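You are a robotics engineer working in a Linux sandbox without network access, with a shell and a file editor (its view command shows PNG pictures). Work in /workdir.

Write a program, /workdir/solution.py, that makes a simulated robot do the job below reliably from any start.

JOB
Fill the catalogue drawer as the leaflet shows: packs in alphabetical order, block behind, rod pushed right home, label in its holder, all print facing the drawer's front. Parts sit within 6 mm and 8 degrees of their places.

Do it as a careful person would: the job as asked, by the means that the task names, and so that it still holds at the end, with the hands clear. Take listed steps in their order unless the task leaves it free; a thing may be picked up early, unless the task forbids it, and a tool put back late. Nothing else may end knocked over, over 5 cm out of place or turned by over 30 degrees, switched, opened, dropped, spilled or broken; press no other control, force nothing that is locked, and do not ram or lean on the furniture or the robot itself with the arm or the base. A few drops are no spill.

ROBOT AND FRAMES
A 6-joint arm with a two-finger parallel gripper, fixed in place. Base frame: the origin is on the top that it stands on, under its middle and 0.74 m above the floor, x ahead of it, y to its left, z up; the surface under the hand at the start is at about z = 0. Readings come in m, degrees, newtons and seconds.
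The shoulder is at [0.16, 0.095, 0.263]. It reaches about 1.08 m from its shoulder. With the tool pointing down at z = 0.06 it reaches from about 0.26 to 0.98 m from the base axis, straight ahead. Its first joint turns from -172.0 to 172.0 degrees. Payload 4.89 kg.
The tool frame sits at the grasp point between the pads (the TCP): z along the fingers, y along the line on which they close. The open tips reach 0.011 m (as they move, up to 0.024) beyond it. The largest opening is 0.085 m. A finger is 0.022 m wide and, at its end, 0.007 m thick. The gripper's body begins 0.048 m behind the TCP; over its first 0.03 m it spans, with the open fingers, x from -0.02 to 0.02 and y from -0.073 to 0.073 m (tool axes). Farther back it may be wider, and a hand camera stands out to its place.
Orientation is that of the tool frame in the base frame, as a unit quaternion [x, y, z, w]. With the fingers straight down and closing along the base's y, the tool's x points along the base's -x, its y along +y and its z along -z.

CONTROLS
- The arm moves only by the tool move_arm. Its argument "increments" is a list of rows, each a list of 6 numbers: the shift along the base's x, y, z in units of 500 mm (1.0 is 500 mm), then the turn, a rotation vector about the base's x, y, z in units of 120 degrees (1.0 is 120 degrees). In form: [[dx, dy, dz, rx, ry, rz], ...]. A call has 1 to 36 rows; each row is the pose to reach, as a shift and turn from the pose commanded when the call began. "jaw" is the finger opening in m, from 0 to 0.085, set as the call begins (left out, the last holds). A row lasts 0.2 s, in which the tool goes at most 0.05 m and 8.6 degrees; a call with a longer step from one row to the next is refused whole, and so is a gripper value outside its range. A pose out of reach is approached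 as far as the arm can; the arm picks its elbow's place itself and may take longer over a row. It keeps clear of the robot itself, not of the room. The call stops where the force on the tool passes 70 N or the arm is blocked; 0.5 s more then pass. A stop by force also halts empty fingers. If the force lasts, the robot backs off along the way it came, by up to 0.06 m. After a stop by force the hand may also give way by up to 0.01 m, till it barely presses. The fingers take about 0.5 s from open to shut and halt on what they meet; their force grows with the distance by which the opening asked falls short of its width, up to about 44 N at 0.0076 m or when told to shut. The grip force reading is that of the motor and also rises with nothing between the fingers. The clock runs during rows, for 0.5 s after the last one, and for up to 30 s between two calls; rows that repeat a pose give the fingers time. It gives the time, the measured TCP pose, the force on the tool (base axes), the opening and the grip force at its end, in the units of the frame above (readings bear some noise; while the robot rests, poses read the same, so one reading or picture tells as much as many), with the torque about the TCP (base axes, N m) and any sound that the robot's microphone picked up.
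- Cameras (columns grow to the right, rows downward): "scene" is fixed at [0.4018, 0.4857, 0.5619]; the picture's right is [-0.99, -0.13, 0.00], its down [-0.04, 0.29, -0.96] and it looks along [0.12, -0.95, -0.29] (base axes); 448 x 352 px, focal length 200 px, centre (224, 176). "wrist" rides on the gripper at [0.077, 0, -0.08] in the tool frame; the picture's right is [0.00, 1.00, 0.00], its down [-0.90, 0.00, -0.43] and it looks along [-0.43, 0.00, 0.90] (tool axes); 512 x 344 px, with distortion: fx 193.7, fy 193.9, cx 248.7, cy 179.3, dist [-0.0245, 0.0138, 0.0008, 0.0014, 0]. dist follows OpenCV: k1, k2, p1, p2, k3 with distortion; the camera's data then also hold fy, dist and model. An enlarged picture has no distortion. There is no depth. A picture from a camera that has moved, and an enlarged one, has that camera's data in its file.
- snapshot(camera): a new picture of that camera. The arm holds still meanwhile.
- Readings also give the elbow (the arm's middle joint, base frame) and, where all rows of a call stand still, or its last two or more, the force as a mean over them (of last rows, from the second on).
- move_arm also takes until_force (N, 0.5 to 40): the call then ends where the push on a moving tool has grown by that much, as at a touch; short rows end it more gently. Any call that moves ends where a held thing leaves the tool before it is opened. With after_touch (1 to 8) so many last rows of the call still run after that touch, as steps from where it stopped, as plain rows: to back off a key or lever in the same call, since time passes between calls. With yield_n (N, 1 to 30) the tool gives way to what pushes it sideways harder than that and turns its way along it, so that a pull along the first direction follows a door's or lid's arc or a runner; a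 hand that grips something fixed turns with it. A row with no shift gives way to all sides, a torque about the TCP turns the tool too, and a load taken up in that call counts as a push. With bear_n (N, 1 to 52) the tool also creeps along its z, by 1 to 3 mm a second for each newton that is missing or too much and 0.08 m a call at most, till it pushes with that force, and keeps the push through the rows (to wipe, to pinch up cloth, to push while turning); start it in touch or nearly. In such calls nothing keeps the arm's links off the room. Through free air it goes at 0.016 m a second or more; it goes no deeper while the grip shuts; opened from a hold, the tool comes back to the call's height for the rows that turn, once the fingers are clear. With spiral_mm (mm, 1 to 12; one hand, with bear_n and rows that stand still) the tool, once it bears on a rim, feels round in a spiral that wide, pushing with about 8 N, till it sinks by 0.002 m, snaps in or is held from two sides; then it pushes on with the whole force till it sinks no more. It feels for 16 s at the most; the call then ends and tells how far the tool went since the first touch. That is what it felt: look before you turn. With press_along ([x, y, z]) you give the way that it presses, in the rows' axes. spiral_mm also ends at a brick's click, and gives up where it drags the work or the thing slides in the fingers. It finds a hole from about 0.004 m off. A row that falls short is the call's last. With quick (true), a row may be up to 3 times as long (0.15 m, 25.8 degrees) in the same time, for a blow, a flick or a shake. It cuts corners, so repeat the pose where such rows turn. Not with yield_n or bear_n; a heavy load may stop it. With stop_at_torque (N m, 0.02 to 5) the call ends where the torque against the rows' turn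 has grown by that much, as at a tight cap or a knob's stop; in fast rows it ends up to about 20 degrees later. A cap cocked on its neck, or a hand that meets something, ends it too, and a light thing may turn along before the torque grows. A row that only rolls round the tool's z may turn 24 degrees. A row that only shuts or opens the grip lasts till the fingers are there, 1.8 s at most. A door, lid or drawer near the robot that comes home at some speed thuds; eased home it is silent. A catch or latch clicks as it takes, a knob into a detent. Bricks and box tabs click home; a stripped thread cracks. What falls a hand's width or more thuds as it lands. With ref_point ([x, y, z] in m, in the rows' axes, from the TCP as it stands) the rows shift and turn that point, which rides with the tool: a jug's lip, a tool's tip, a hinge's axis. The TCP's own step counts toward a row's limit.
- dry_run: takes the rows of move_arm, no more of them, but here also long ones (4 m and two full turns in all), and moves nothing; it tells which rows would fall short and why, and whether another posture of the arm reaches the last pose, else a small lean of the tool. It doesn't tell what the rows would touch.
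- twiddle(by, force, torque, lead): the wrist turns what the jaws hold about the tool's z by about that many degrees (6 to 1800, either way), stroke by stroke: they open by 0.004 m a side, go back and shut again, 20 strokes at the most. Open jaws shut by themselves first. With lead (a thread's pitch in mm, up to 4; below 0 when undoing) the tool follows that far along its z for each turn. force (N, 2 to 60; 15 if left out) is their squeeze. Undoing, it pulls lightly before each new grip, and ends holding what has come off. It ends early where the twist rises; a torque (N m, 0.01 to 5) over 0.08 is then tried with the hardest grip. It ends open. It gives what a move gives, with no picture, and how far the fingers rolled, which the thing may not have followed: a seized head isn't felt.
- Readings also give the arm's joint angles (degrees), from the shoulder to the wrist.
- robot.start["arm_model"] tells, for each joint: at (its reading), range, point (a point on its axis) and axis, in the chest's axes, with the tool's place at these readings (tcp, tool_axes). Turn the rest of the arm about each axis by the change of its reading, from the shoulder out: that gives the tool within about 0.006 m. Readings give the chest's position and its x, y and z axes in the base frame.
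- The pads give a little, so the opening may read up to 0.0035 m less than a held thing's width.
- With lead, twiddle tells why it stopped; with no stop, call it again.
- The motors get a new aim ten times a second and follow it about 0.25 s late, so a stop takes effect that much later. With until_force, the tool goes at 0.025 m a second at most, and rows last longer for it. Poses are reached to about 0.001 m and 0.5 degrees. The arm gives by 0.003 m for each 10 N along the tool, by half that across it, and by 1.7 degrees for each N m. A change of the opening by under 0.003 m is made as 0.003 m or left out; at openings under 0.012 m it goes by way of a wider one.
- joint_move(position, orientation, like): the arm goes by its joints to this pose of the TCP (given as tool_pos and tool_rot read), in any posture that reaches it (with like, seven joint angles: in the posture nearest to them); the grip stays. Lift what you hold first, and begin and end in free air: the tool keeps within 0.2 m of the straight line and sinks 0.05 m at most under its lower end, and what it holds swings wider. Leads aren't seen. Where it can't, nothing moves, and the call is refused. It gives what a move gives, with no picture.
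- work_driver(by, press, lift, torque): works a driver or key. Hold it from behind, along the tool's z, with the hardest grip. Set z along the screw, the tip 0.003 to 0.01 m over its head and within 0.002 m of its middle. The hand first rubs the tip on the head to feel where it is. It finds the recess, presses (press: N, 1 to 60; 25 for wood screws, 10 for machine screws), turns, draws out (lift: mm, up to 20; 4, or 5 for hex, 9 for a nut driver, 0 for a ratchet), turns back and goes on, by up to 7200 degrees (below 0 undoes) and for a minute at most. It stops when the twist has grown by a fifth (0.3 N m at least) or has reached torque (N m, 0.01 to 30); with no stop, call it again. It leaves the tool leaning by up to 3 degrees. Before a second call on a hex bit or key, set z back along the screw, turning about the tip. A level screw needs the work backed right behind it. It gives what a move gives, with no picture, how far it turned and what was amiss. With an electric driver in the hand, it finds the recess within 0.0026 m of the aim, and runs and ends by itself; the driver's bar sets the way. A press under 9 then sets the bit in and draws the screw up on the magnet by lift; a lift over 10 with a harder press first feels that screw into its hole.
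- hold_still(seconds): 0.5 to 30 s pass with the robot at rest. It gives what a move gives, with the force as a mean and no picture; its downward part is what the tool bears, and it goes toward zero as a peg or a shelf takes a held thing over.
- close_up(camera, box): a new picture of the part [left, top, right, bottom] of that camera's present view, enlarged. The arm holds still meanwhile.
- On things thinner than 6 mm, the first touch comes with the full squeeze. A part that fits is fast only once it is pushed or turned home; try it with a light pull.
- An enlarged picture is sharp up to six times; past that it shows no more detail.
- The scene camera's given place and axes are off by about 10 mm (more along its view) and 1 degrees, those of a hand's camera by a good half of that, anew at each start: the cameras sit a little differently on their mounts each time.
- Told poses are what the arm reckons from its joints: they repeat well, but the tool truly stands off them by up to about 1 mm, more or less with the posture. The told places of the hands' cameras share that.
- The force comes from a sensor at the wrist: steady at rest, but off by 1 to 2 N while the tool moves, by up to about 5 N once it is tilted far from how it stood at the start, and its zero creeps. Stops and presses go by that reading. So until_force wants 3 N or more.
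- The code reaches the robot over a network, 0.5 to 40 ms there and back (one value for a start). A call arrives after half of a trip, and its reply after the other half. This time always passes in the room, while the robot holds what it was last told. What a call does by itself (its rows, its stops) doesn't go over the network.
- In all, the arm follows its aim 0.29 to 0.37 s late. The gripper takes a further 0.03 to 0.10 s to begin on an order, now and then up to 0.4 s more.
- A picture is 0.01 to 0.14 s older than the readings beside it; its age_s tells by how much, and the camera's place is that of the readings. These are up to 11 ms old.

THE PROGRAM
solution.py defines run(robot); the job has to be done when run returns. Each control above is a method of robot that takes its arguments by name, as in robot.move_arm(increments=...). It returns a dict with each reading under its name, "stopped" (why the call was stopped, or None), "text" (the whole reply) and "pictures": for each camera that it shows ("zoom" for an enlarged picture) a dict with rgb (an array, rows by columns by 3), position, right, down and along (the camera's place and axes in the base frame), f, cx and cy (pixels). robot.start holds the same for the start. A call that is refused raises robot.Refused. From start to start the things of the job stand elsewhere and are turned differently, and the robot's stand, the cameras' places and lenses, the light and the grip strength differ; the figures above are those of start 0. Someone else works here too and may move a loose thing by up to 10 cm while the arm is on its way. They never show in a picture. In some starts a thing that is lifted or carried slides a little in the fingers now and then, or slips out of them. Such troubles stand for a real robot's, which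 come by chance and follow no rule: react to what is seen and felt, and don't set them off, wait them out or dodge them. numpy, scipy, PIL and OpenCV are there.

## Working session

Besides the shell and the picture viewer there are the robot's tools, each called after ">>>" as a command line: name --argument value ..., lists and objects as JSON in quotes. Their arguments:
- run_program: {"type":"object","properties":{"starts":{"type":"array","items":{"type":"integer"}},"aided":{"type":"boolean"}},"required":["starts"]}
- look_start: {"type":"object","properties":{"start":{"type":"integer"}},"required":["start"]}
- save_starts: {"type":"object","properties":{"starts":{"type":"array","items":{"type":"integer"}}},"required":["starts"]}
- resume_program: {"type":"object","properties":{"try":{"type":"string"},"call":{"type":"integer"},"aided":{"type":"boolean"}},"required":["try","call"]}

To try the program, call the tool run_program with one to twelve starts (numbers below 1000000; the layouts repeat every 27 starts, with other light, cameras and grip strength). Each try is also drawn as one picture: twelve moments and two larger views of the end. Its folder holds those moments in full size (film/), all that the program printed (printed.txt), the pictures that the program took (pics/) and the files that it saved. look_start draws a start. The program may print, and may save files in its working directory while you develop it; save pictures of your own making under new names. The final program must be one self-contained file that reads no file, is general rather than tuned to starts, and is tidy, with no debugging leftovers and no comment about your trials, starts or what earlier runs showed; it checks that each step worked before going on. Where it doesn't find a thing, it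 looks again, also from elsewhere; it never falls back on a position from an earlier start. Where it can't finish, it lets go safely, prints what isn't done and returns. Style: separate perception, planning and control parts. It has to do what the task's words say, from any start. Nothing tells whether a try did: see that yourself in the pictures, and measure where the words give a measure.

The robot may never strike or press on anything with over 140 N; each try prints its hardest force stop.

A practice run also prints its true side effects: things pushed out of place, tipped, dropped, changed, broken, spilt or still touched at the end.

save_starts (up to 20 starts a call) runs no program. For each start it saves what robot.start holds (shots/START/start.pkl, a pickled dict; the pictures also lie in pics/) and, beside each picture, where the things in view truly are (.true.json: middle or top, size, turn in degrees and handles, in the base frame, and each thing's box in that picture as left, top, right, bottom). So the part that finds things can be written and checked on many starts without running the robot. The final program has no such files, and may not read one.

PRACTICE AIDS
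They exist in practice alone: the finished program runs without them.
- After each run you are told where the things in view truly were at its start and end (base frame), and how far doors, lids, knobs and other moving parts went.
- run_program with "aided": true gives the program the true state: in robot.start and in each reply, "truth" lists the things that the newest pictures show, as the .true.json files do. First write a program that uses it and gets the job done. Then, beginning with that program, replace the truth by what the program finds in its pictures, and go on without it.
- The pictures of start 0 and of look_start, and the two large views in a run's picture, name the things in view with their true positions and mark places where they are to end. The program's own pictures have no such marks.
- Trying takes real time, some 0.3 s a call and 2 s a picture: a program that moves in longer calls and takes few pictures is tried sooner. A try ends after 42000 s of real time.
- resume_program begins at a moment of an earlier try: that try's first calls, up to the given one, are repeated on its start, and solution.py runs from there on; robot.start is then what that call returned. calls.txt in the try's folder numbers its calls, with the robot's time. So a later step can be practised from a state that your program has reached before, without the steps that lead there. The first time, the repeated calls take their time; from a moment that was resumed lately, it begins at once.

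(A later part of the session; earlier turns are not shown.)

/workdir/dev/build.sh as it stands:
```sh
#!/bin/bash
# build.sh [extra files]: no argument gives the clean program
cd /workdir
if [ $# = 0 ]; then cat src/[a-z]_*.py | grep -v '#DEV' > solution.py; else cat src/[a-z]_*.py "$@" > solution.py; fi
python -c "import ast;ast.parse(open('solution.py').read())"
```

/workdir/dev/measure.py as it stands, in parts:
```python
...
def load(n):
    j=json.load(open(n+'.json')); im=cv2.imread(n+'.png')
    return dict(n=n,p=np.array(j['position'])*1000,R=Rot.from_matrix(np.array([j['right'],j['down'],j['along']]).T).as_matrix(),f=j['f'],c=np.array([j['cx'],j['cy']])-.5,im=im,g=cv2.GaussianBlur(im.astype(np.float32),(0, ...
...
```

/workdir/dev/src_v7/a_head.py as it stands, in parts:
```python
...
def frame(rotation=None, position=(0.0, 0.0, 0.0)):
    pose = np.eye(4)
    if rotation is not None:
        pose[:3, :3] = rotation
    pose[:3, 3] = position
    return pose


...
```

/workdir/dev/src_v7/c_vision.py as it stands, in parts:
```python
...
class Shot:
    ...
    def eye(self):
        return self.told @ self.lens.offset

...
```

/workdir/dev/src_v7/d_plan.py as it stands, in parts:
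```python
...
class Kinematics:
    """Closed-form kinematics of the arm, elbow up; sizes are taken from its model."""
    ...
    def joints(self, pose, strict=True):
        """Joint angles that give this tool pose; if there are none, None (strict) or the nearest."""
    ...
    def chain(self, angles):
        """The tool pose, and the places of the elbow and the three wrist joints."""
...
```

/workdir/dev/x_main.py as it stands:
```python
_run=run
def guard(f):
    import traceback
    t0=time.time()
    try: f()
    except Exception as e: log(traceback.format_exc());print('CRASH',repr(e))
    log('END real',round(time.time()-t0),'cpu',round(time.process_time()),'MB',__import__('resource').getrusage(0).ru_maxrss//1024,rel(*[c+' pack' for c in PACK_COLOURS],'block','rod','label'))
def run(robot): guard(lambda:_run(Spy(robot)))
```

```bash
cd /workdir && head -c 29000 src/f_job.py
```

```text
# ============================================================================
# The job
# ============================================================================

# How far from its place in the drawer a part is looked for, as a twist.
IN_SLOT, IN_HOLDER = (0.004, 0.018, 0, 0, 0, 0.06), (0.008, 0, 0.014, 0, 0.6, 0)


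class Hands:
    """Picks things up, carries them and puts them down."""

    def __init__(self, world, planner, arm, scout):
        self.world, self.planner, self.arm, self.scout = world, planner, arm, scout

    def grasp(self, thing, grip, way):
        """Comes down this way and shuts the fingers on the thing."""
        arm, tool = self.arm, thing.pose @ grip.approach
        arm.move(way[:1], jaw=grip.opening)
        if arm.feel([*way, tool]) and not (grip.thin and apart(arm.pose, tool)[0] < 3 * MM):
            raise Setback(f"the fingers met something on the way to the {thing.name}", thing)
        if grip.thin:
            arm.set_jaw(grip.width + 8 * MM)
            if arm.feel([shift(z=-6 * MM) @ arm.aim], 3, 0.004):
                grazing = frame(arm.aim[:3, :3], apply(arm.pose, (0, 0, tip_reach(arm.gap) - tip_reach(grip.width))))
                arm.settle(shift(z=0.3 * MM) @ grazing, np.zeros(3), MM * tool[:3, 1])
            arm.set_jaw(grip.width - 2 * MM)
        arm.set_jaw(0)
        log('gripped', thing.name, arm.gap, arm.force, tw(inverse(tool) @ arm.pose))  #DEV
        if not max(0.45 * grip.width, grip.width - 4 * MM) < arm.gap < grip.width + 4 * MM:
            arm.set_jaw(grip.opening)
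            raise Setback(f"the fingers missed the {thing.name}", thing)

    def take(self, thing, grips, serves):
        """Picks the thing up, just clear of the table. Returns False if none of the grips that serve can be taken."""
        arm, planner = self.arm, self.planner
        for _ in range(4):
            grip = planner.choose_grip(arm.aim, thing, thing.pose, grips, serves)
            if grip is None:
                return False
            planned = thing.pose
            arm.spread()
            with planner.trying(planned @ grip.approach):
                arm.go(planner.pick(thing, planned, grip)[0][-1])
            self.scout.confirm(thing)
            if thing.shape.is_sheet and apart(planned, thing.pose)[0] < 5 * MM:
                thing.pose = planned  # a sheet is measured poorly from its edge
            ways = planner.pick(thing, thing.pose, grip)
            if ways and apart(planned, thing.pose)[1] < 20:
                with planner.trying(thing.pose @ grip.approach):
                    self.grasp(thing, grip, ways[0][::-1])
                arm.held, arm.grip = thing, grip
                arm.as_taken = arm.in_hand = grip.in_hand(arm.pose, thing.pose)
                arm.move(ways[1][:1], 0.08)
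                return True
        raise Setback(f"the {thing.name} cannot be reached", thing)

    def let_go(self, opening):
        self.arm.held = None
        self.arm.set_jaw(opening)

    def set_down(self, spot):
        arm, thing = self.arm, self.arm.held
        empty, loaded = self.planner.pick(thing, spot, arm.grip)
        if self.planner.can_skim(arm.room(), arm.aim, loaded[0]):
            del loaded[1:]
        else:
            arm.go(loaded[-1])
            if thing is not self.world.label:
                self.scout.check_hand()
        arm.feel([*loaded[::-1], spot @ inverse(arm.in_hand)])
        self.let_go(arm.grip.opening)
        thing.pose = spot
        short = max(arm.aim[2, 3] - (spot @ arm.grip.approach)[2, 3], 0)
        arm.move([shift(z=short) @ pose for pose in empty], 0.08)

    def put_aside(self):
        """Sets what is held down on the nearest free spot."""
        arm, thing = self.arm, self.arm.held
        stances = [shift(z=drop) @ stance for stance in sum(stages(self.world, thing), ())
                   for drop in (0, 0.006, 0.012, 0.018)]
        for spot in self.planner.spots(thing, list(filter(arm.grip.suits, stances))[:1], 0.04):
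            if self.planner.pick(thing, spot, arm.grip):
                self.set_down(spot)
                thing.lose()
                return
        raise Setback(f"there is no room for the {thing.name}")

    def drag(self, thing):
        """Draws a thing that no grip can reach into the open, with the shut fingertips on its top."""
        arm, plan = self.arm, self.planner.drag(thing)
        if plan is None:
            raise Setback(f"the {thing.name} cannot be reached", thing)
        way, offset = plan
        arm.go(way[0])
        arm.set_jaw(0)
        arm.feel(way[1:], 4, 0.012)
        log('DRAG', offset * 1000, arm.force)  #DEV
        arm.stroke(offset)

    def fetch(self, thing, grips, course):
        """Gets the thing into the hand so that it can follow its course, if need be by way of other spots."""
        serves = functools.cache(lambda grip: self.planner.delivers(thing, grip, course))
        for _ in range(5):
            if thing is self.world.label:
                self.scout.check_print()
            if self.take(thing, [grip for grip in grips if grip.suits(thing.pose)], serves):
                return
            detour = self.planner.detour(thing, list(filter(serves, plainest(grips, 12))))
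            if detour is None:
                self.drag(thing)
            elif self.take(thing, detour[0], bool):
                self.set_down(detour[1])
            self.scout.locate(thing)
        raise Setback(f"the {thing.name} cannot be picked up where it lies", thing)

    def take_hold(self, thing, grips):
        """Grips a part that sits in the drawer, without lifting it. Returns the grip."""
        arm, planner = self.arm, self.planner
        options = [(grip, thing.pose @ grip.approach) for grip in grips]
        costs = [grip.cost + planner.travel(arm.aim, tool) + planner.failures(tool) // 2 * 10 for grip, tool in options]
        for grip, tool in (options[index] for index in np.argsort(costs)):
            way = planner.room(grip.opening, ignore=[thing]).way_out(tool, -MM)
            if way:
                with planner.trying(tool):
                    arm.go(way[-1])
                    self.grasp(thing, grip, way[::-1])
                return grip
        raise Setback(f"the {thing.name} cannot be reached", self.world.drawer)

    def push(self, thing, courses, force):
        """Pushes a part in the drawer to its stop with the shut fingers."""
        arm, poses = self.arm, self.planner.push(thing, courses)
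        if poses is None:
            raise Setback(f"the {thing.name} cannot be reached", self.world.drawer)
        arm.go(poses[0])
        arm.set_jaw(0)
        if arm.feel(poses[:-1]):
            raise Setback(f"the fingers met something on the way to the {thing.name}", self.world.drawer)
        arm.feel(poses[-1:], force, 0.008)
        log('pushed', arm.force @ self.world.drawer.pose[:3, :3], tw(inverse(poses[-1]) @ arm.pose))  #DEV
        arm.move(poses[-2::-1], 0.08)

    def feed(self, length, unloaded):
        """Moves the held rod on into the drawer, giving way to what presses it sideways."""
        arm, axes = self.arm, self.world.drawer.pose[:3, :3]
        start, offset = arm.aim, np.zeros(3)
        for offset[1] in np.linspace(0, length, 2 + int(length / 0.014))[1:]:
            stuck = arm.feel([frame(position=axes @ offset) @ start], 7, 0.012)
            load = (arm.force - unloaded) @ axes
            log('feed', load, offset * 1000)  #DEV
            offset += 0.3 * MM * (load - load.clip(-0.8, 0.8))
            if stuck:
                break

    def slide_drawer(self, spot):
        arm, drawer = self.arm, self.world.drawer
        plan = self.planner.slide(spot)
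        if plan is None:
            raise Setback("there is no free way to slide the drawer", drawer)
        grip, poses = plan
        arm.spread()
        arm.go(shift(z=0.09) @ drawer.pose @ grip.approach)
        self.scout.confirm(drawer)
        self.grasp(drawer, grip, [shift(z=0.03) @ drawer.pose @ grip.approach])
        stopped = arm.follow([[pose @ grip.hold for pose in poses[1:]]], 0.025)
        self.world.put(drawer, upright(arm.pose @ inverse(grip.hold)))
        self.let_go(grip.opening)
        arm.move([shift(z=0.09) @ arm.aim], 0.08)
        self.scout.confirm(drawer)
        if stopped:
            raise Setback(stopped, drawer)


class Job:
    """The leaflet's steps. Each checks its result and can be begun again after a setback."""

    def __init__(self, robot):
        self.robot, self.world = robot, World()
        self.planner = Planner(self.world, Kinematics(robot.start))
        self.arm = Arm(robot, self.planner)
        self.scout = Scout(robot, self.world, self.planner, self.arm)
        self.hands = Hands(self.world, self.planner, self.arm, self.scout)
        self.drawer_home = None

    def start_over(self, reason):
        """Puts the held thing aside, to be found and taken anew."""
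        thing = self.arm.held
        self.hands.put_aside()
        raise Setback(reason, self.world.drawer, thing)

    def make_room(self, is_handy):
        """Slides the drawer to where the arm can work on it."""
        if not is_handy():
            if self.arm.held:
                self.start_over("there is no room at the drawer")
            if self.drawer_home is None:
                self.drawer_home = self.world.drawer.pose
            self.hands.slide_drawer(self.planner.handy_spot(is_handy))

    def aimed(self, course):
        """The tool poses at which the held thing follows this course."""
        return [self.world.drawer.pose @ step @ inverse(self.arm.in_hand) for step in course]

    def check_hand(self):
        if not self.scout.check_hand():
            self.start_over(f"the {self.arm.held.name} sat badly in the fingers")

    def bring(self, thing, grips, course):
        """Holds the thing at the start of its course, and sees that the drawer is there."""
        if self.arm.held is not thing:
            self.make_room(lambda: self.planner.can_deliver(thing, grips, course))
            self.hands.fetch(thing, grips, course)
        elif not self.planner.delivers(thing, self.arm.grip, course, 4 * MM):
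            self.start_over(f"the {thing.name} cannot be put in as it is held")
        self.arm.go(self.aimed(course)[0])
        self.scout.confirm(self.world.drawer)

    def is_in_slot(self, thing, rank):
        """Near enough for the next part to nudge it home. The block may face either way."""
        distance, angle = apart(thing.pose, self.world.drawer.pose @ slot(rank))
        return distance < (11 if rank else 19) * MM and (angle < 6 or thing is self.world.block and angle > 174)

    def lower(self, poses):
        """Takes the held part down into the drawer, then along its floor. From a wall, it feels for the opening."""
        arm, axes, bottom = self.arm, self.world.drawer.pose[:3, :2], poses[-3]
        for number, offset in enumerate(trials((0, -2.5, 2.5, -5, 5), (0, -1.8), 0.7)):
            aside = frame(position=axes @ offset)
            above = [shift(z=arm.aim[2, 3] + 3 * MM - bottom[2, 3]) @ aside @ bottom] if number else poses[:-3]
            if number:
                arm.move([shift(z=3 * MM) @ arm.aim], 0.02)
            landed = arm.feel([*above, aside @ bottom])
            height = arm.pose[2, 3] - bottom[2, 3]
            log('lowered', offset * 1000, landed, round(height * 1000, 1))  #DEV
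            if height < 0.012:
                arm.feel([shift(z=landed * (height + 3 * MM)) @ aside @ pose for pose in poses[-2:]])
                return
        arm.move([shift(z=poses[0][2, 3] - arm.aim[2, 3]) @ arm.aim], 0.05)
        raise Setback(f"the {arm.held.name} met something on its way in", self.world.drawer)

    def stand_in_drawer(self, rank):
        """Files the pack of this rank, or after the packs the block."""
        arm, world = self.arm, self.world
        thing = [*world.packs, world.block][rank]
        grips, course = (block_grips(), block_course()) if thing is world.block else (pack_grips(), pack_course(rank))
        if arm.held or not self.is_in_slot(thing, rank):
            self.bring(thing, grips, course)
            self.check_hand()
            self.lower(self.aimed(course))
            self.hands.let_go(arm.grip.width + 4 * MM)
            thing.pose = world.drawer.pose @ slot(rank)
            arm.move([arm.aim @ shift(z=-0.035)], 0.03)
        self.scout.view_drawer(apply(slot(rank), thing.shape.middle))
        if self.scout.measure(thing, slot(rank), IN_SLOT) is None or not self.is_in_slot(thing, rank):
            raise Setback(f"the {thing.name} does not stand in its place", thing)
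        world.filed.append(thing)

    def start_rod(self):
        """Puts the rod's point through the hole in the front."""
        arm, rod, drawer = self.arm, self.world.rod, self.world.drawer
        course = rod_course()
        self.make_room(self.planner.can_thread)
        self.bring(rod, rod_grips(), course)
        arm.move(self.aimed(course)[1:2])
        if arm.feel(self.aimed(course)[2:3]):
            raise Setback("the rod met something before the drawer")
        self.check_hand()
        before, axes = self.aimed(course)[3], drawer.pose[:3, :3]
        for across, up in trials((0, -3, 3), (0, -3, 3, -6, 6), 2.5):
            aside = shift(y=across) @ about(shift(z=0.018), turn("y", np.degrees(up / ROD_HALF)))
            arm.settle(before @ aside, apply(arm.in_hand, (ROD_HALF, 0, 0)), -4 * MM * axes[:, 1])
            outside, unloaded = arm.aim, arm.force
            log('settled', tw(inverse(drawer.pose @ course[3]) @ rod.pose))  #DEV
            if self.rod_enters(unloaded):
                self.hands.feed(ROD_STARTED - self.world.rod_depth, unloaded)
                self.hands.let_go(0.014)
                self.world.filed.append(rod)
                arm.move([frame(position=-0.01 * axes[:, 1]) @ arm.aim @ shift(z=-0.03)], 0.03)
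                return
            arm.move([outside], 0.02)
        arm.move(self.aimed(course)[2:3], 0.05)
        self.start_over("the rod does not find the hole")

    def rod_enters(self, unloaded):
        """Pushes the rod at the front. It is in the hole if it goes on lightly, or holds against a light pull."""
        arm, world, forward = self.arm, self.world, self.world.drawer.pose[:3, 1]
        for inside in [frame(position=0.012 * forward) @ arm.aim] * 2:
            arm.feel([inside], 3, 0.006)
            log('touch', world.rod_depth * 1000, (arm.force - unloaded) @ world.drawer.pose[:3, :3])  #DEV
            if world.rod_depth > 3.5 * MM or (arm.force - unloaded) @ forward > 1:
                break
        else:
            return False
        self.hands.feed(0.016 - world.rod_depth, unloaded)
        push = (unloaded - arm.force) @ forward
        arm.move([frame(position=-0.004 * forward) @ arm.aim], 0.01)
        log('pull', (arm.force - unloaded) @ world.drawer.pose[:3, :3])  #DEV
        return push < 2.5 or (arm.force - unloaded) @ forward > 1.2

    def see_rod(self):
        """How far the rod is seen to be in. While most of it is out, it hangs a little."""
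        depth = self.world.rod_depth
        self.scout.view_drawer((0, (depth - ROD_HOME) / 2, HOLE_HEIGHT), (0.45 * (depth > 0.13), -0.15, 1))
        hole = shift(x=ROD_HALF - depth + INNER_FRONT / 2)
        place = rod_at(depth, DROOP * (depth < 0.12))
        if self.scout.measure(self.world.rod, place, [0.025, 0.001, 0, 0, 0, 0.05], hole) is None:
            raise Setback("the rod is not to be seen in its hole", self.world.drawer)
        return self.world.rod_depth

    def thread_rod(self):
        """Holds the rod level by its knob and feeds it through the packs into the block."""
        arm, rod, drawer = self.arm, self.world.rod, self.world.drawer
        depth = self.see_rod()
        if depth > ROD_THREADED - 8 * MM:
            return
        grip = self.hands.take_hold(rod, [grip for grip in knob_grips() if self.planner.delivers(rod, grip, knob_course()[1:])])
        unloaded = arm.force
        arm.move([drawer.pose @ rod_at(depth) @ grip.hold], 0.01)
        self.hands.feed(ROD_THREADED + 2 * MM - depth, unloaded)
        rod.pose = arm.pose @ inverse(grip.hold)
        self.hands.let_go(grip.width + 8 * MM)
        arm.move([frame(position=-0.015 * drawer.pose[:3, 1]) @ arm.aim], 0.03)
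        if self.see_rod() < ROD_THREADED - 8 * MM:
            raise Setback("the rod is stuck on its way through the packs")

    def push_rod(self):
        world = self.world
        self.hands.push(world.rod, push_courses(), 8)
        world.rod.pose = world.drawer.pose @ rod_at(ROD_HOME)
        if self.see_rod() < ROD_HOME - 1.5 * MM:
            raise Setback("the rod is not right home")

    def close_up_packs(self):
        """The rod takes the packs along; moving the block forward brings them back to their places."""
        arm, world, drawer = self.arm, self.world, self.world.drawer
        for slack in np.array([1.5, 2.5, 3.5, 4.5]) * MM:
            self.scout.view_drawer(drawer.shape.middle)
            first, last = (self.scout.measure(world.packs[rank], slot(rank), IN_SLOT) for rank in (0, 4))
            if first is None or last is None:
                raise Setback("the packs are not to be seen in the drawer", drawer)
            if first[1, 3] < slack + MM:
                return
            world.block.pose = drawer.pose @ slot(4) @ shift(y=last[1, 3] + PACK_THICKNESS)
            grip = self.hands.take_hold(world.block, follower_grips())
            arm.feel([frame(position=-(first[1, 3] + slack) * drawer.pose[:3, 1]) @ arm.aim], 9, 0.004)
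            log('closed', arm.force @ drawer.pose[:3, :3], arm.gap)  #DEV
            self.hands.let_go(grip.opening)
            self.scout.view_drawer(drawer.shape.middle)
            self.push_rod()
        raise Setback("the packs stand too far back")

    def insert_label(self):
        arm, label = self.arm, self.world.label
        course, grips = label_course(), label_grips() if abs(label.pose[2, 1]) < 0.25 else lying_label_grips()
        for back in np.array([0, 0, 1, -1]) * MM:
            self.bring(label, grips, course)
            if self.label_enters([shift(y=back) @ step for step in course]):
                self.hands.let_go(arm.grip.width + 8 * MM)
                self.world.filed.append(label)
                arm.move([shift(z=0.02) @ arm.aim], 0.03)
                return
            arm.move([shift(z=0.025) @ arm.aim], 0.02)
        self.start_over("the label does not go into its holder")

    def label_enters(self, course):
        """Takes the held label along its course by touch. Returns whether it went into the holder."""
        arm, label, axes = self.arm, self.world.label, self.world.drawer.pose[:3, :3]
        arm.move(self.aimed(course)[:1], 0.05)
        if arm.feel(self.aimed(course)[1:2], 3.5, 0.006):
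            arm.in_hand = inverse(arm.pose) @ shift(z=FRONT_HEIGHT - label.pose[2, 3]) @ label.pose
        log('stood', (label.pose[2, 3] - FRONT_HEIGHT) * 1000)  #DEV
        over, dipped, at_back, past_side, level, inside = self.aimed(course)[2:]
        arm.move([shift(z=0.008) @ arm.aim, over], 0.03)
        unloaded = arm.force
        if arm.feel([dipped], 4, 0.012):
            return False
        arm.move([at_back], 0.005)
        arm.creep(past_side, unloaded)
        aside = frame(position=axes[:, 0] * ((arm.pose - past_side)[:3, 3] @ axes[:, 0] + LABEL_OVERRUN - 0.3 * MM))
        log('side', aside[:3, 3] @ axes * 1000, (arm.force - unloaded) @ axes)  #DEV
        arm.move([blend(arm.pose, aside @ level, 0.45)], 0.01)
        arm.feel([aside @ level, aside @ inside], 3, 0.004)
        for reach in np.array([1.5, 2.2, 0]) * MM:
            log('inserted', tw(inverse(self.world.drawer.pose @ course[-1]) @ label.pose), arm.force @ axes)  #DEV
            if apart(arm.pose, aside @ inside)[0] < 0.011:
                arm.feel([aside @ inside], 5, 0.006)
                return apart(arm.pose, aside @ inside)[0] < 0.007 and arm.is_checked(-3 * MM * axes[:, 1], unloaded)
            if reach:
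                arm.rub(axes[:, :2], (MM, reach))
        return False

    def fit_label(self):
        """Puts the label in its holder, and presses it down if it has not slid down by itself."""
        world, label = self.world, self.world.label
        if label not in world.filed:
            self.insert_label()
        for _ in range(3):
            self.scout.view_drawer(apply(LABEL_PLACE, label.shape.middle), (0, -0.6, 1))
            raised = shift(z=0.011) @ LABEL_PLACE
            offset = self.scout.measure(label, raised, IN_HOLDER, frame(position=label.shape.middle))
            if offset is None or apart(offset, np.eye(4))[1] > 10:
                world.filed.remove(label)
                raise Setback("the label does not sit in its holder", label if offset is None else world.drawer)
            if (raised @ offset)[2, 3] < HOLDER_SEAT + 2.5 * MM:
                return
            self.hands.push(label, press_courses(), 8)
        world.filed.remove(label)
        raise Setback("the label does not go down in its holder")

    def restore_drawer(self):
        """Slides the drawer back to where it stood."""
        drawer = self.world.drawer
        if self.drawer_home is not None:
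            middle = frame(position=drawer.shape.middle)
            distance, angle = apart(drawer.pose @ middle, self.drawer_home @ middle)
            if distance > 0.03 or angle > 20:
                self.hands.slide_drawer(self.drawer_home)

    def inspect(self):
        """Looks the filled drawer over, and sets right what has shifted."""
        self.close_up_packs()
        if self.see_rod() < ROD_HOME - 1.5 * MM:
            self.push_rod()
        self.fit_label()

    def withdraw(self):
        """Puts down what is still held and takes the hand clear."""
        if self.arm.held:
            self.hands.put_aside()
        self.arm.rise()

    def persist(self, step, *needed):
        """Carries a step out; after a setback, finds what is in doubt and tries again."""
        in_doubt = []
        for attempts_left in range(15, -1, -1):
            try:
                while in_doubt := in_doubt or [thing for thing in needed if thing.pose is None]:
                    if in_doubt[0] not in self.world.filed and in_doubt[0] is not self.arm.held:
                        self.scout.locate(in_doubt[0])
                    del in_doubt[0]
                return step()
            except Setback as setback:
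                in_doubt += [thing for thing in setback.in_doubt or needed if thing not in in_doubt]
                if not attempts_left:
                    raise
            except (ArithmeticError, LookupError, TypeError, ValueError, cv2.error) as error:
                import traceback; log('Error', traceback.format_exc())  #DEV
                in_doubt = [thing for thing in (*needed, self.world.drawer) if thing.pose is not None]
                if not attempts_left:
                    raise Setback(f"what was seen made no sense ({error})") from error

    def steps(self):
        """What is to be done, in order: its name, how, and the things that it needs."""
        world = self.world
        return [("finding the things", self.scout.survey),
                ("calibrating the camera", self.scout.calibrate),
                ("looking at the parts", self.scout.take_stock),
                *[(f"filing the {thing.name}", functools.partial(self.stand_in_drawer, rank), thing)
                  for rank, thing in enumerate([*world.packs, world.block])],
                ("starting the rod", self.start_rod, world.rod),
                ("threading the rod", self.thread_rod),
                ("pushing the rod home", self.push_rod),
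                ("closing up the packs", self.close_up_packs),
                ("fitting the label", self.fit_label, world.label),
                ("putting the drawer back", self.restore_drawer),
                ("the last check", self.inspect, world.label)]

    def run(self):
        left = self.steps()
        try:
            while left:
                self.persist(*left[0][1:])
                del left[0]
            print("The drawer is filled.")
        except Setback as setback:
            print(f"Gave up because {setback}. Not done: {', '.join(step[0] for step in left)}.")
        try:
            self.persist(self.withdraw)
        except Setback as setback:
            print(f"The hand could not be cleared because {setback}.")


def run(robot):
    Job(robot).run()
```

```bash
cd /workdir && tail -c +29001 src/f_job.py
```

```text
(no output)
```

```bash
cd /workdir && ls runs/089_start326/pics | grep png | tr '\n' ' ' | tail -c 1200; echo; sed -n 170,242p runs/089_start326/calls.txt | tr '\n' ';'; echo; cat dev/db.sh dev/rb.sh dev/mont.py; ls dev
```

```text
000_scene.png 000_wrist.png 003_wrist.png 007_wrist.png 010_wrist.png 013_wrist.png 017_wrist.png 020_wrist.png 023_wrist.png 027_zoom.png 030_zoom.png 034_zoom.png 038_zoom.png 043_zoom.png 044_zoom.png 047_zoom.png 051_zoom.png 054_zoom.png 058_zoom.png 061_zoom.png 065_zoom.png 069_zoom.png 073_zoom.png 077_zoom.png 080_zoom.png 084_zoom.png 087_zoom.png 091_zoom.png 095_zoom.png 098_zoom.png 101_zoom.png 105_zoom.png 115_zoom.png 116_zoom.png 127_zoom.png 128_zoom.png 132_zoom.png 142_zoom.png 143_zoom.png 154_zoom.png 155_zoom.png 158_zoom.png 167_zoom.png 168_zoom.png 179_zoom.png 180_zoom.png 183_zoom.png 192_zoom.png 193_zoom.png 203_zoom.png 204_zoom.png 207_zoom.png 216_zoom.png 217_zoom.png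 227_zoom.png 228_zoom.png 232_zoom.png 236_zoom.png 240_zoom.png 244_zoom.png 248_zoom.png 252_zoom.png 256_zoom.png 260_zoom.png 264_zoom.png 268_zoom.png 271_zoom.png 275_zoom.png 278_zoom.png 282_zoom.png 285_zoom.png 
170 287.2 s move_arm;171 288.8 s move_arm;172 289.0 s dry_run;173 291.8 s move_arm;174 291.8 s close_up;175 292.0 s close_up;176 292.3 s dry_run;177 297.3 s move_arm;178 297.3 s close_up;179 299.2 s move_arm;180 303.9 s move_arm;181 305.3 s move_arm;182 306.5 s move_arm;183 309.6 s move_arm;184 309.6 s dry_run;185 313.0 s move_arm;186 313.0 s close_up;187 313.3 s close_up;188 320.2 s move_arm;189 322.4 s move_arm;190 323.9 s move_arm;191 326.1 s move_arm;192 327.9 s move_arm;193 329.5 s move_arm;194 329.7 s dry_run;195 332.5 s move_arm;196 332.5 s close_up;197 332.7 s close_up;198 362.7 s dry_run;199 364.1 s move_arm;200 364.2 s close_up;201 394.2 s dry_run;202 395.4 s move_arm;203 395.4 s close_up;204 425.4 s dry_run;205 426.6 s move_arm;206 426.6 s close_up;207 456.7 s dry_run;208 457.9 s move_arm;209 457.9 s close_up;210 487.8 s dry_run;211 489.1 s move_arm;212 489.1 s close_up;213 519.1 s dry_run;214 520.3 s move_arm;215 520.3 s close_up;216 550.3 s dry_run;217 551.5 s move_arm;218 551.6 s close_up;219 581.3 s dry_run;220 582.5 s move_arm;221 582.5 s close_up;222 612.5 s dry_run;223 613.8 s move_arm;224 613.8 s close_up;225 643.8 s dry_run;226 645.0 s move_arm;227 645.0 s close_up;228 675.0 s dry_run;229 676.2 s move_arm;230 676.2 s close_up;231 706.3 s dry_run;232 707.5 s move_arm;233 707.5 s close_up;234 737.5 s dry_run;235 738.7 s move_arm;236 738.7 s close_up;237 768.8 s dry_run;238 770.0 s move_arm;239 770.0 s close_up;240 799.4 s dry_run;241 800.6 s move_arm;242 800.6 s close_up;
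#!/bin/bash
cd /workdir; dev/build.sh dev/hooks.py dev/x_main.py "$@"; sed -i 's/range(15, -1, -1)/range(11, -1, -1)/' solution.py
#!/bin/bash
/workdir/dev/build.sh dev/hooks.py dev/x_main.py dev/x_resume.py "$@" /tmp/x.py
import sys,numpy as np
from PIL import Image
# mont.py out cols rot scale files...
out,cols,rot,sc=sys.argv[1],int(sys.argv[2]),int(sys.argv[3]),float(sys.argv[4]); F=sys.argv[5:]
from PIL import ImageDraw
I=[Image.open(f).convert('RGB').rotate(rot,expand=True) for f in F]
I=[i.resize((int(i.width*sc),int(i.height*sc)),Image.LANCZOS) for i in I]
w=max(i.width for i in I);h=max(i.height for i in I)
M=Image.new('RGB',(w*cols,h*((len(I)+cols-1)//cols)))
for k,i in enumerate(I):
    ImageDraw.Draw(i).text((2,2),F[k].split('/')[-1][:-4],fill=(255,0,255))
    M.paste(i,(k%cols*w,k//cols*h))
M.save(out)
base0.py
build.sh
collect.py
db.sh
ed.py
ends.py
fing.py
from.sh
fuzz.py
fz_draw.py
hist.py
hooks.py
judge.py
l.sh
lab.sh
layouts.pkl
layouts.py
lib.py
measure.py
mklayouts.py
mont.py
moved.py
o.sh
off.pkl
ortho0.py
rb.sh
showdata.py
slips.py
src_v2
src_v3
src_v4
src_v5
src_v6
src_v7
stat3.py
t_askew.py
t_cal.py
t_col.py
t_find.py
t_fing.py
t_fing2.py
t_hand.py
t_hand2.py
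t_hand3.py
t_lab.py
t_lab2.py
t_plan.py
t_rod.py
t_route.py
t_survey.py
t_v.py
tri.py
x_chaos.py
x_drawer.py
x_main.py
x_resume.py
```

```bash
cd /workdir && sed -n 60,272p runs/089_start324/calls.txt | awk '{printf "%s %s %s; ",$1,$2,substr($4,1,1)}'; echo; ls runs/089_start324/pics | grep png | tr '\n' ' '
```

```text
60 100.6 c; 61 104.2 d; 62 105.5 m; 63 105.5 c; 64 108.2 d; 65 110.7 m; 66 110.7 c; 67 114.8 d; 68 116.8 m; 69 116.9 c; 70 117.3 d; 71 119.5 m; 72 119.5 c; 73 121.4 m; 74 126.0 m; 75 127.7 m; 76 128.9 m; 77 130.9 m; 78 132.5 m; 79 132.6 d; 80 134.3 m; 81 134.3 s; 82 140.7 d; 83 142.3 m; 84 142.3 c; 85 143.3 d; 86 145.2 m; 87 145.2 c; 88 145.3 d; 89 148.0 m; 90 148.0 c; 91 148.1 d; 92 152.6 m; 93 152.6 c; 94 154.5 d; 95 159.5 m; 96 159.5 c; 97 161.0 m; 98 167.7 m; 99 169.1 m; 100 170.3 m; 101 174.4 m; 102 175.8 m; 103 178.7 m; 104 178.8 d; 105 180.6 m; 106 180.6 c; 107 181.1 d; 108 183.9 m; 109 183.9 c; 110 184.1 d; 111 186.7 m; 112 186.7 c; 113 186.8 d; 114 191.9 m; 115 191.9 c; 116 193.4 d; 117 197.9 m; 118 197.9 c; 119 199.4 m; 120 206.2 m; 121 207.7 m; 122 208.9 m; 123 211.8 m; 124 211.8 d; 125 214.3 m; 126 216.2 m; 127 216.3 d; 128 217.7 m; 129 217.7 c; 130 218.1 d; 131 220.3 m; 132 220.3 c; 133 220.6 d; 134 225.1 m; 135 225.1 s; 136 231.2 d; 137 232.7 m; 138 232.7 c; 139 233.7 d; 140 235.5 m; 141 235.5 c; 142 235.7 d; 143 238.9 m; 144 238.9 c; 145 239.1 d; 146 242.1 m; 147 242.1 c; 148 243.8 d; 149 247.8 m; 150 247.8 c; 151 248.1 d; 152 252.8 m; 153 252.8 c; 154 253.1 d; 155 257.7 m; 156 257.7 c; 157 258.0 d; 158 262.7 m; 159 262.7 c; 160 263.1 d; 161 265.3 m; 162 265.3 c; 163 265.8 d; 164 267.6 m; 165 267.6 c; 166 267.8 d; 167 270.6 m; 168 270.6 c; 169 270.8 d; 170 275.8 m; 171 275.8 c; 172 277.3 d; 173 281.4 m; 174 281.4 c; 175 281.7 d; 176 286.3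 m; 177 286.3 c; 178 286.7 d; 179 291.3 m; 180 291.3 c; 181 291.6 d; 182 296.3 m; 183 296.3 c; 184 296.7 d; 185 298.9 m; 186 298.9 c; 187 299.4 d; 188 301.2 m; 189 301.2 c; 190 301.4 d; 191 304.2 m; 192 304.2 c; 193 304.3 d; 194 309.4 m; 195 309.4 c; 196 311.0 d; 197 315.0 m; 198 315.0 c; 199 315.4 d; 200 320.0 m; 201 320.0 c; 202 320.4 d; 203 325.0 m; 204 325.0 c; 205 325.3 d; 206 329.9 m; 207 329.9 c; 208 330.4 d; 209 332.6 m; 210 332.6 c; 211 333.0 d; 212 334.9 m; 213 334.9 c; 214 335.0 d; 215 337.9 m; 216 337.9 c; 217 338.1 d; 218 343.1 m; 219 343.1 c; 220 344.8 d; 221 348.8 m; 222 348.8 c; 223 349.1 d; 224 353.8 m; 225 353.8 c; 226 354.2 d; 227 358.8 m; 228 358.8 c; 229 359.1 d; 230 363.8 m; 231 363.8 c; 232 364.3 d; 233 366.5 m; 234 366.5 c; 235 367.0 d; 236 368.8 m; 237 368.8 c; 238 369.0 d; 239 371.8 m; 240 371.8 c; 241 372.0 d; 242 377.0 m; 243 377.0 c; 244 378.7 d; 245 382.8 m; 246 382.8 c; 247 383.1 d; 248 387.8 m; 249 387.8 c; 250 388.1 d; 251 392.8 m; 252 392.8 c; 253 393.1 d; 254 397.7 m; 255 397.7 c; 256 398.2 d; 257 400.4 m; 258 400.4 c; 259 400.9 d; 260 402.7 m; 261 402.7 c; 262 402.9 d; 263 405.8 m; 264 405.8 c; 265 405.9 d; 266 411.0 m; 267 411.0 c; 268 412.6 d; 269 416.7 m; 270 416.7 c; 271 418.2 m; 272 424.4 m; 
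000_scene.png 000_wrist.png 005_wrist.png 008_wrist.png 011_wrist.png 015_wrist.png 018_wrist.png 021_wrist.png 025_wrist.png 030_zoom.png 033_zoom.png 037_zoom.png 040_zoom.png 045_zoom.png 046_zoom.png 050_zoom.png 054_zoom.png 057_zoom.png 061_zoom.png 064_zoom.png 068_zoom.png 072_zoom.png 075_zoom.png 079_zoom.png 083_zoom.png 086_zoom.png 097_wrist.png 101_zoom.png 104_zoom.png 107_zoom.png 111_zoom.png 115_zoom.png 127_zoom.png 130_zoom.png 133_zoom.png 137_zoom.png 140_zoom.png 153_zoom.png 156_zoom.png 159_wrist.png 163_zoom.png 166_zoom.png 169_zoom.png 172_zoom.png 176_zoom.png 179_zoom.png 183_zoom.png 186_zoom.png 189_zoom.png 192_zoom.png 195_zoom.png 199_zoom.png 202_zoom.png 205_zoom.png 209_zoom.png 212_zoom.png 215_zoom.png 218_zoom.png 221_zoom.png 225_zoom.png 228_zoom.png 231_zoom.png 234_zoom.png 238_zoom.png 241_zoom.png 244_zoom.png 247_zoom.png 250_zoom.png 254_zoom.png 257_zoom.png 260_zoom.png 263_zoom.png 266_zoom.png 270_zoom.png 273_zoom.png 276_zoom.png 279_zoom.png 282_zoom.png 286_zoom.png 289_zoom.png 292_zoom.png 295_zoom.png 298_zoom.png 301_zoom.png 305_zoom.png 
```

```bash
cd /workdir && P=runs/089_start326/pics; python dev/mont.py /tmp/a.png 6 0 0.4 $(for n in 047 051 054 058 061 065 069 073 077 080 084 087 091 095 098 101 227 228; do echo $P/${n}_zoom.png; done); P=runs/089_start324/pics; python dev/mont.py /tmp/b.png 6 0 0.4 $(for n in 086 097 101 115 127 130 140 153 156 159 163 176 179 183 186 189 192 202 205 305; do ls $P/${n}_*.png; done); cat dev/hooks.py dev/x_main.py dev/x_resume.py; python -c "
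from PIL import Image; print(Image.open('/tmp/a.png').size)"
```

```text
# ---- development hooks
import pickle,time,sys
np.set_printoptions(precision=2,suppress=True,linewidth=200)
NAMES={'drawer':'oak catalogue drawer','block':'follower block','rod':'brass card rod','rod rest':'rod rest','label':'drawer label','label stand':'slotted label stand','leaflet':'catalogue leaflet',**{f'{c} pack':f'{c} card pack' for c in PACK_COLOURS}}
DEV=dict(n=0,calls=0,truth={},log=None,clock=0)
def tw(P): x=to_twist(P);return np.r_[x[:3]*1000,np.degrees(x[3:])]
def log(*a):
    if DEV['log'] is None: DEV['log']=open('log.txt','w')
    print(f"[{DEV['calls']} {DEV['clock']:.0f}]",*a,file=DEV['log'],flush=True)
def tr(name):
    t=DEV['truth'].get(NAMES[name]);return '' if t is None else f"T{np.array(t['centre'])*1000} y{t['yaw']} t{t['tilt']}"
def draw(shot,items,tag,solids=()):
    im=cv2.resize(np.clip(shot.rgb,0,255).astype('u1'),None,fx=2,fy=2,interpolation=cv2.INTER_CUBIC)
    for shape,pose in items:
        a=Aspect(shot,shape,pose,solids)
        for u in (shot.project(apply(pose,a.points))+.5)*2-.5: cv2.circle(im,tuple(np.round(u*16).astype(int)),14,(0,255,0),-1,cv2.LINE_AA,4)
    cv2.imwrite(f"v{DEV['calls']:03d}_{tag.replace(' ','_')}.jpg",im[...,::-1])
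class Spy:
    def __init__(s,r):
        s.r=r;s.start=r.start;s.Refused=r.Refused
        for t in r.start.get('truth') or []: DEV['truth'][t['name']]=t
    def __getattr__(s,n):
        def f(**k):
            r=getattr(s.r,n)(**k);DEV['calls']+=1;DEV['clock']=r.get('clock',DEV['clock']);DEV['reply']=r
            for t in r.get('truth') or []: DEV['truth'][t['name']]=t
            if r.get('stopped'): log('STOP',r['stopped'],r.get('force'),r.get('tool_pos'),r.get('finger_gap'))
            for l in r['text'].split('\n'):
                if any(w in l.lower() for w in('sound','heard','thud','click')): log('SOUND',l)
            return r
        return f
def wrap_(cls,name,after=None,before=None):
    old=getattr(cls,name)
    def f(s,*a,**k):
        b=before(s,*a,**k) if before else None
        r=old(s,*a,**k)
        if after: after(s,r,b,*a,**k)
        return r
    setattr(cls,name,f)
def _shot(s,r,b,*a,**k):
    DEV['shot']=r;p=list(DEV['reply']['pictures'].values())[0]
    pickle.dump(dict(pic=p,tool=r.tool,gap=s.arm.gap,offset=s.lens.offset,tone=s.lens.table_tone,poses={t.name:t.pose for t in s.world.things},in_hand=s.arm.in_hand,held=s.arm.held and s.arm.held.name,truth=DEV['reply'].get('truth')),open(f"s{DEV['calls']:03d}.pkl",'wb'))
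wrap_(Scout,'shoot',_shot)
def rel(*names):
    T=DEV['truth'];d=T.get(NAMES['drawer'])
    if not d: return ''
    D=shift(*d['centre'][:2])@turn('z',d['yaw'])@shift(y=-.0777)
    return ' '.join(f"R{np.round(apply(inverse(D),T[NAMES[n]]['centre'])*1000,1)} y{wrap(T[NAMES[n]]['yaw']-d['yaw'])} t{T[NAMES[n]]['tilt']}" for n in names if NAMES[n] in T)
def _acc(s,r,b,thing,shots,poses,*a):
    P=thing.pose if r else poses[0];sh,so=s.world.figure(thing)
    log(('accept' if r else 'REJECT')+'3'*(len(shots)>1),thing.name,np.sort([f[0] for f in DEV['fits']])[::-1][:3],apply(P,thing.shape.middle)*1000,round(bearing(P[:3,0]),1),*([P[2,:3]] if P[2,2]<.999 else []),tr(thing.name))
    for i,shot in enumerate(shots): draw(shot,[(sh,P)],thing.name+('' if r else '_no')+(str(i) if len(shots)>1 else ''),so)
wrap_(Scout,'adopt',_acc)
def _hand(s,r,b,*a):
    sc,shots,H=DEV['hand'];th=s.arm.held
    log('hand',th.name,round(sc,2),tw(s.arm.grip.hold@H),'gap',s.arm.gap,apply(s.arm.pose@H,th.shape.middle)*1000,'nom',apply(s.arm.pose@inverse(s.arm.grip.hold),th.shape.middle)*1000,tr(th.name));[draw(x,[(th.shape,s.arm.pose@H)],'hand'+'2'*i) for i,x in enumerate(shots)]
wrap_(Scout,'check_hand',_hand)
wrap_(Job,'persist',None,lambda s,step,*a:log('STEP',getattr(step,'__name__',None) or step.args,'cpu',round(time.process_time())))
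wrap_(Hands,'slide_drawer',None,lambda s,spot:log('SLIDE',tw(inverse(s.world.drawer.pose@shift(y=.078))@spot@shift(y=.078)),'cpu',round(time.process_time())))
wrap_(Hands,'set_down',None,lambda s,spot:log('SETDOWN',s.arm.held.name,spot[:3,3],spot[2,:3]))
wrap_(Arm,'can_run',lambda s,r,b,route:r or log('SHORT dry',s.planner.kinematics.joints(s.aim,False),s.planner.kinematics.joints(route[-1],False),DEV['reply']['text'][:150].replace(chr(10),'|')))
_si=Setback.__init__
def _sb(s,*a): _si(s,*a);log('SETBACK',a[0])
Setback.__init__=_sb
_run=run
def guard(f):
    import traceback
    t0=time.time()
    try: f()
    except Exception as e: log(traceback.format_exc());print('CRASH',repr(e))
    log('END real',round(time.time()-t0),'cpu',round(time.process_time()),'MB',__import__('resource').getrusage(0).ru_maxrss//1024,rel(*[c+' pack' for c in PACK_COLOURS],'block','rod','label'))
def run(robot): guard(lambda:_run(Spy(robot)))
def resumed(robot,run,pk,filed):
    import glob
    robot=Spy(robot);k=int(run.split('start')[1])
    d=pickle.load(open(f'/workdir/runs/{run}/s{pk:03d}.pkl','rb'))
    first=next(x for x in (pickle.load(open(f,'rb')) for f in sorted(glob.glob(f'/workdir/runs/*_start{k}/s00[2-9].pkl'))) if x['pic'].get('dist') is not None)
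    robot.start={**pickle.load(open(f'/workdir/shots/{k%27}/start.pkl','rb')),**robot.start,'pictures':{'wrist':first['pic']}}
    J=Job(robot);J.scout.lens.mounts=[inverse(first['tool'])@Lens.told_pose(first['pic'])];J.scout.lens.offset=d['offset'];J.scout.lens.table_tone=d['tone'];W=J.world
    for t in W.things: t.pose=d['poses'][t.name]
    W.filed=[*W.packs,W.block,W.rod,W.label][:filed]
    e=next(x for x in (pickle.load(open(f,'rb')) for f in sorted(glob.glob(f'/workdir/runs/*_start{k}/s03*.pkl'))[::-1]))
    W.table=ConvexHull([apply(e['poses'][t.name],t.shape.middle)[:2] for t in W.things if e['poses'][t.name] is not None]).equations
    return J
def carry_on(J,n,m=99):
    all_=J.steps();J.steps=lambda:all_[n:m];guard(J.run)
def afresh(robot,k,filed):
    """resume without pickles: poses from the truth"""
    robot=Spy(robot)
    robot.start={**pickle.load(open(f'/workdir/shots/{k%27}/start.pkl','rb')),**robot.start,'pictures':robot.snapshot(camera='wrist')['pictures']}
    J=Job(robot);W=J.world;S=J.scout
    J.arm.move([shift(z=max(0.25-J.arm.aim[2,3],0.001))@J.arm.aim],0.08);J.arm.set_jaw(OPEN)
    S.sweep();S.lens.learn_table(S.wide);calibrate_on_fingers(HandShot(S.wide))
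    T=DEV['truth']
    for t in W.things:
        e=T.get(NAMES.get(t.name))
        if e and t is not W.leaflet and e['tilt']<3:
            st=t.stances[0];t.pose=shift(*e['centre'][:2])@turn('z',e['yaw']+90*(t is W.rod))@shift(*-apply(st,t.shape.middle)[:2])@st
    W.leaflet.pose=find(S.wide,W.leaflet,W,W.leaflet.stances)[0]
    W.filed=[*W.packs,W.block,W.rod,W.label][:filed]
    for t in W.filed[:6]: t.pose=shift(z=FLOOR)@t.pose
    S.calibrate();W.mark_table()
    return J
(1224, 414)
```

View /tmp/a.png

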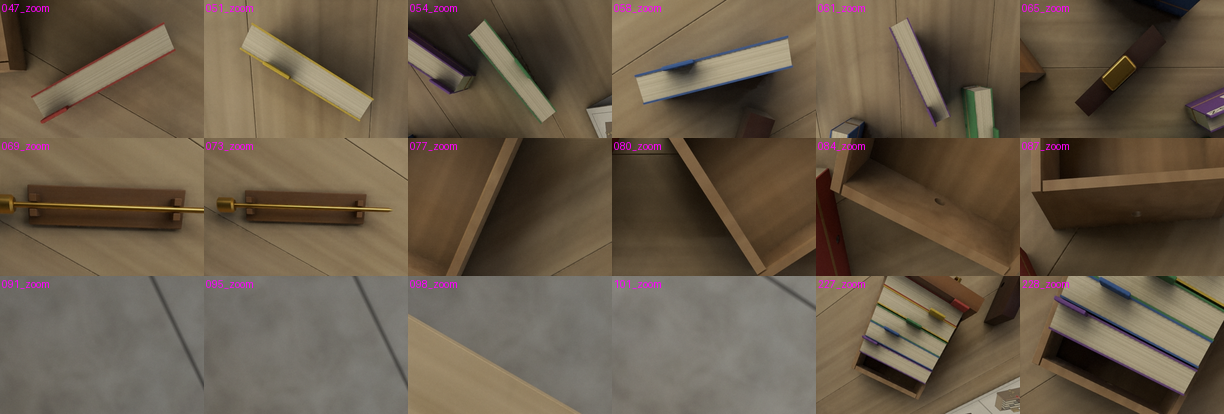

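View /tmp/b.png

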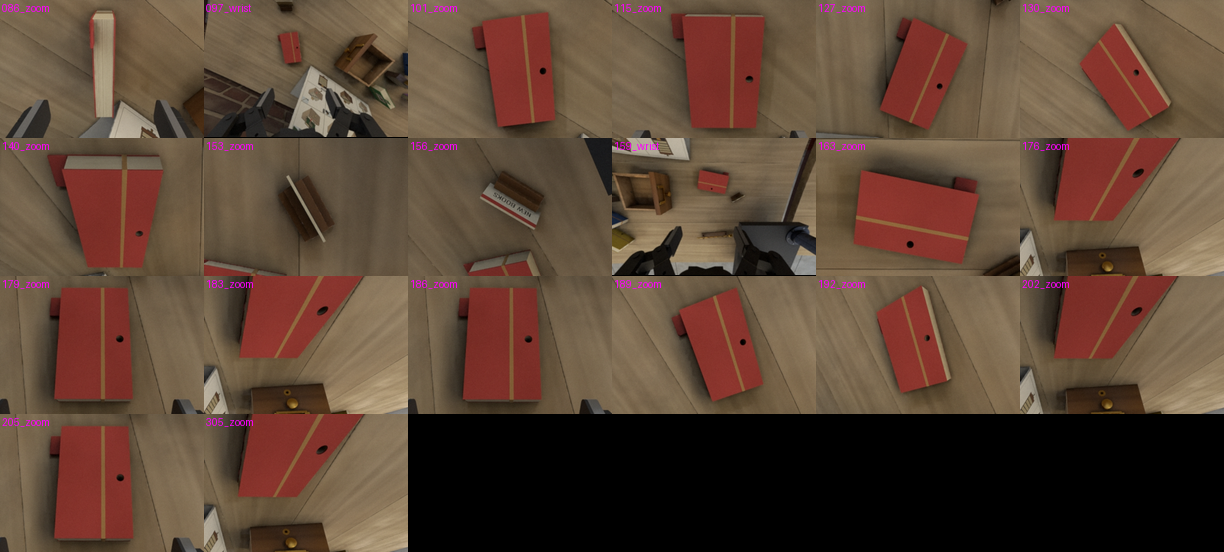

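```bash
cd /workdir && cat > /tmp/x.py <<'E'
def run(robot):
    s=robot.start; print(s['text'][:900])
    base=pickle.load(open('/workdir/shots/0/start.pkl','rb'))
    K=Kinematics({**base,**s})
    P=frame(Rotation.from_quat(s["tool_rot"]).as_matrix(), s["tool_pos"])
    print(K.joints(P,False),K.low,K.high, base['arm_model']['range']); print(P); print(K.chain(K.joints(P,False))[1]*1000)
    for d in np.vstack([np.eye(3),-np.eye(3)]):
        r=robot.dry_run(increments=[[*(d*k*0.01/0.5),0,0,0] for k in range(1,9)]); print(d,r['text'][:260].replace('\n','|'))
E
dev/rb.sh
```

```text
(no output)
```

>>> resume_program --try "089_start324" --call 272 --aided true

```text
start 324: the program ran to its end; ended at 424 s after 6 calls; force stops 0; side effects: none; picture: runs/090_start324/film.png
truly, at the start (base frame, m): oak catalogue drawer middle [0.544, -0.336, 0.048], turned -92.0 degrees; red card pack middle [0.288, -0.414, 0.046], turned -53.0 degrees; yellow card pack middle [0.765, -0.104, 0.046], turned 139.0 degrees; green card pack middle [0.744, -0.415, 0.046], turned -21.0 degrees; blue card pack middle [0.766, -0.223, 0.046], turned 147.0 degrees; purple card pack middle [0.955, -0.332, 0.046], turned -156.0 degrees; follower block middle [0.779, -0.309, 0.048], turned 177.0 degrees; brass card rod middle [0.254, -0.103, 0.02], turned -85.0 degrees; drawer label middle [0.151, -0.313, 0.022], turned -149.0 degrees; catalogue leaflet middle [0.567, -0.581, 0.133], turned 176.0 degrees; slotted label stand middle [0.151, -0.313, 0.007], turned -149.0 degrees
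truly, at the end (base frame, m): oak catalogue drawer middle [0.544, -0.336, 0.048], turned -92.0 degrees; red card pack middle [0.265, -0.388, 0.012], turned -10.0 degrees; yellow card pack middle [0.765, -0.104, 0.046], turned 139.0 degrees; green card pack middle [0.744, -0.415, 0.046], turned -21.0 degrees; blue card pack middle [0.766, -0.223, 0.046], turned 147.0 degrees; purple card pack middle [0.955, -0.332, 0.046], turned -156.0 degrees; follower block middle [0.779, -0.309, 0.048], turned 177.0 degrees; brass card rod middle [0.254, -0.103, 0.02], turned -85.0 degrees; slotted label stand middle [0.151, -0.313, 0.007], turned -149.0 degrees; rod rest middle [0.254, -0.103, 0.012], turned -175.0 degrees; catalogue leaflet middle [0.567, -0.581, 0.133], turned 176.0 degrees
clock: 424.4
tool_pos: [0.2608, -0.3849, 0.0472]
tool_rot: [0.082, 0.92, -0.035, 0.382]
force: [0.8, 0.1, -1.0]
moment: [-0.05, 0.03, -0.03]
finger_gap: 0.0851
grasp_force: 0.1
joint angles: [-107.0, 32.5, 0.0, 147.2, 173.1, 45.3, -99.5]
elbow: [-0.0001, -0.2199, 0.6211]
out of reach, approached as far as the arm can: row 28 (row 28: the arm would meet the robot's body; short by 0.003 m and 0.0 degrees)
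joints allow a turn about the tool's z of: [270.0, -70.0]
chest position: [0.0001, -0.0001, 0.2631]
chest axes: [[1.0, 0.0, 0.0], [0.0, 1.0, 0.0], [0.0, 0.0, 1.0]]
[-106.99   32.47  147.29  173.11   45.28  -99.54] [-168.  -93.   14.  -64.   20. -173.] [120. 110. 162. 271. 160. 173.] [[-170.0, 170.0], [-95.0, 112.0], [0.0, 0.0], [2.0, 164.0], [-66.0, 273.0], [-170.0, 170.0], [-175.0, 175.0]]
[[-0.69  0.18  0.7   0.26]
 [ 0.12  0.98 -0.13 -0.38]
 [-0.71 -0.   -0.71  0.05]
 [ 0.    0.    0.    1.  ]]
[[  -6.57 -218.3   621.71]
 [  -7.06 -219.9   229.68]
 [ 121.09 -259.06  229.68]
 [  92.04 -354.14  218.1 ]]
[1. 0. 0.] every row is in reach
[0. 1. 0.] would fall short: row 1, 2, 3, 4, 5, 6, 7, 8 (row 1: the arm would meet the robot's body; short by 0.01 m and 0.0 degrees; no clear posture reaches the last pose from here; it does with the tool turned by [3.0, 15.0, 0.0] degrees about the base axes)
[0. 0. 1.] would fall short: row 1, 2, 3, 4, 5, 6, 7, 8 (row 1: the arm would meet the robot's body; short by 0.01 m and 0.0 degrees; no clear posture reaches the last pose from here; it does with the tool turned by [-10.0, 2.0, -11.0] degrees about the base axes)
[-1. -0. -0.] would fall short: row 1, 2, 3, 4, 5, 6, 7, 8 (row 1: the arm would meet the robot's body; short by 0.01 m and 0.0 degrees; no clear posture reaches the last pose from here; it does with the tool turned by [5.0, 30.0, 0.0] degrees about the base axes)
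[-0. -1. -0.] every row is in reach
[-0. -0. -1.] would fall short: row 6, 7, 8 (row 6: the arm would meet the robot's body; short by 0.004 m and 0.0 degrees; no clear posture reaches the last pose from here; it does with the tool turned by [3.0, 15.0, 0.0] degrees about the base axes)
```

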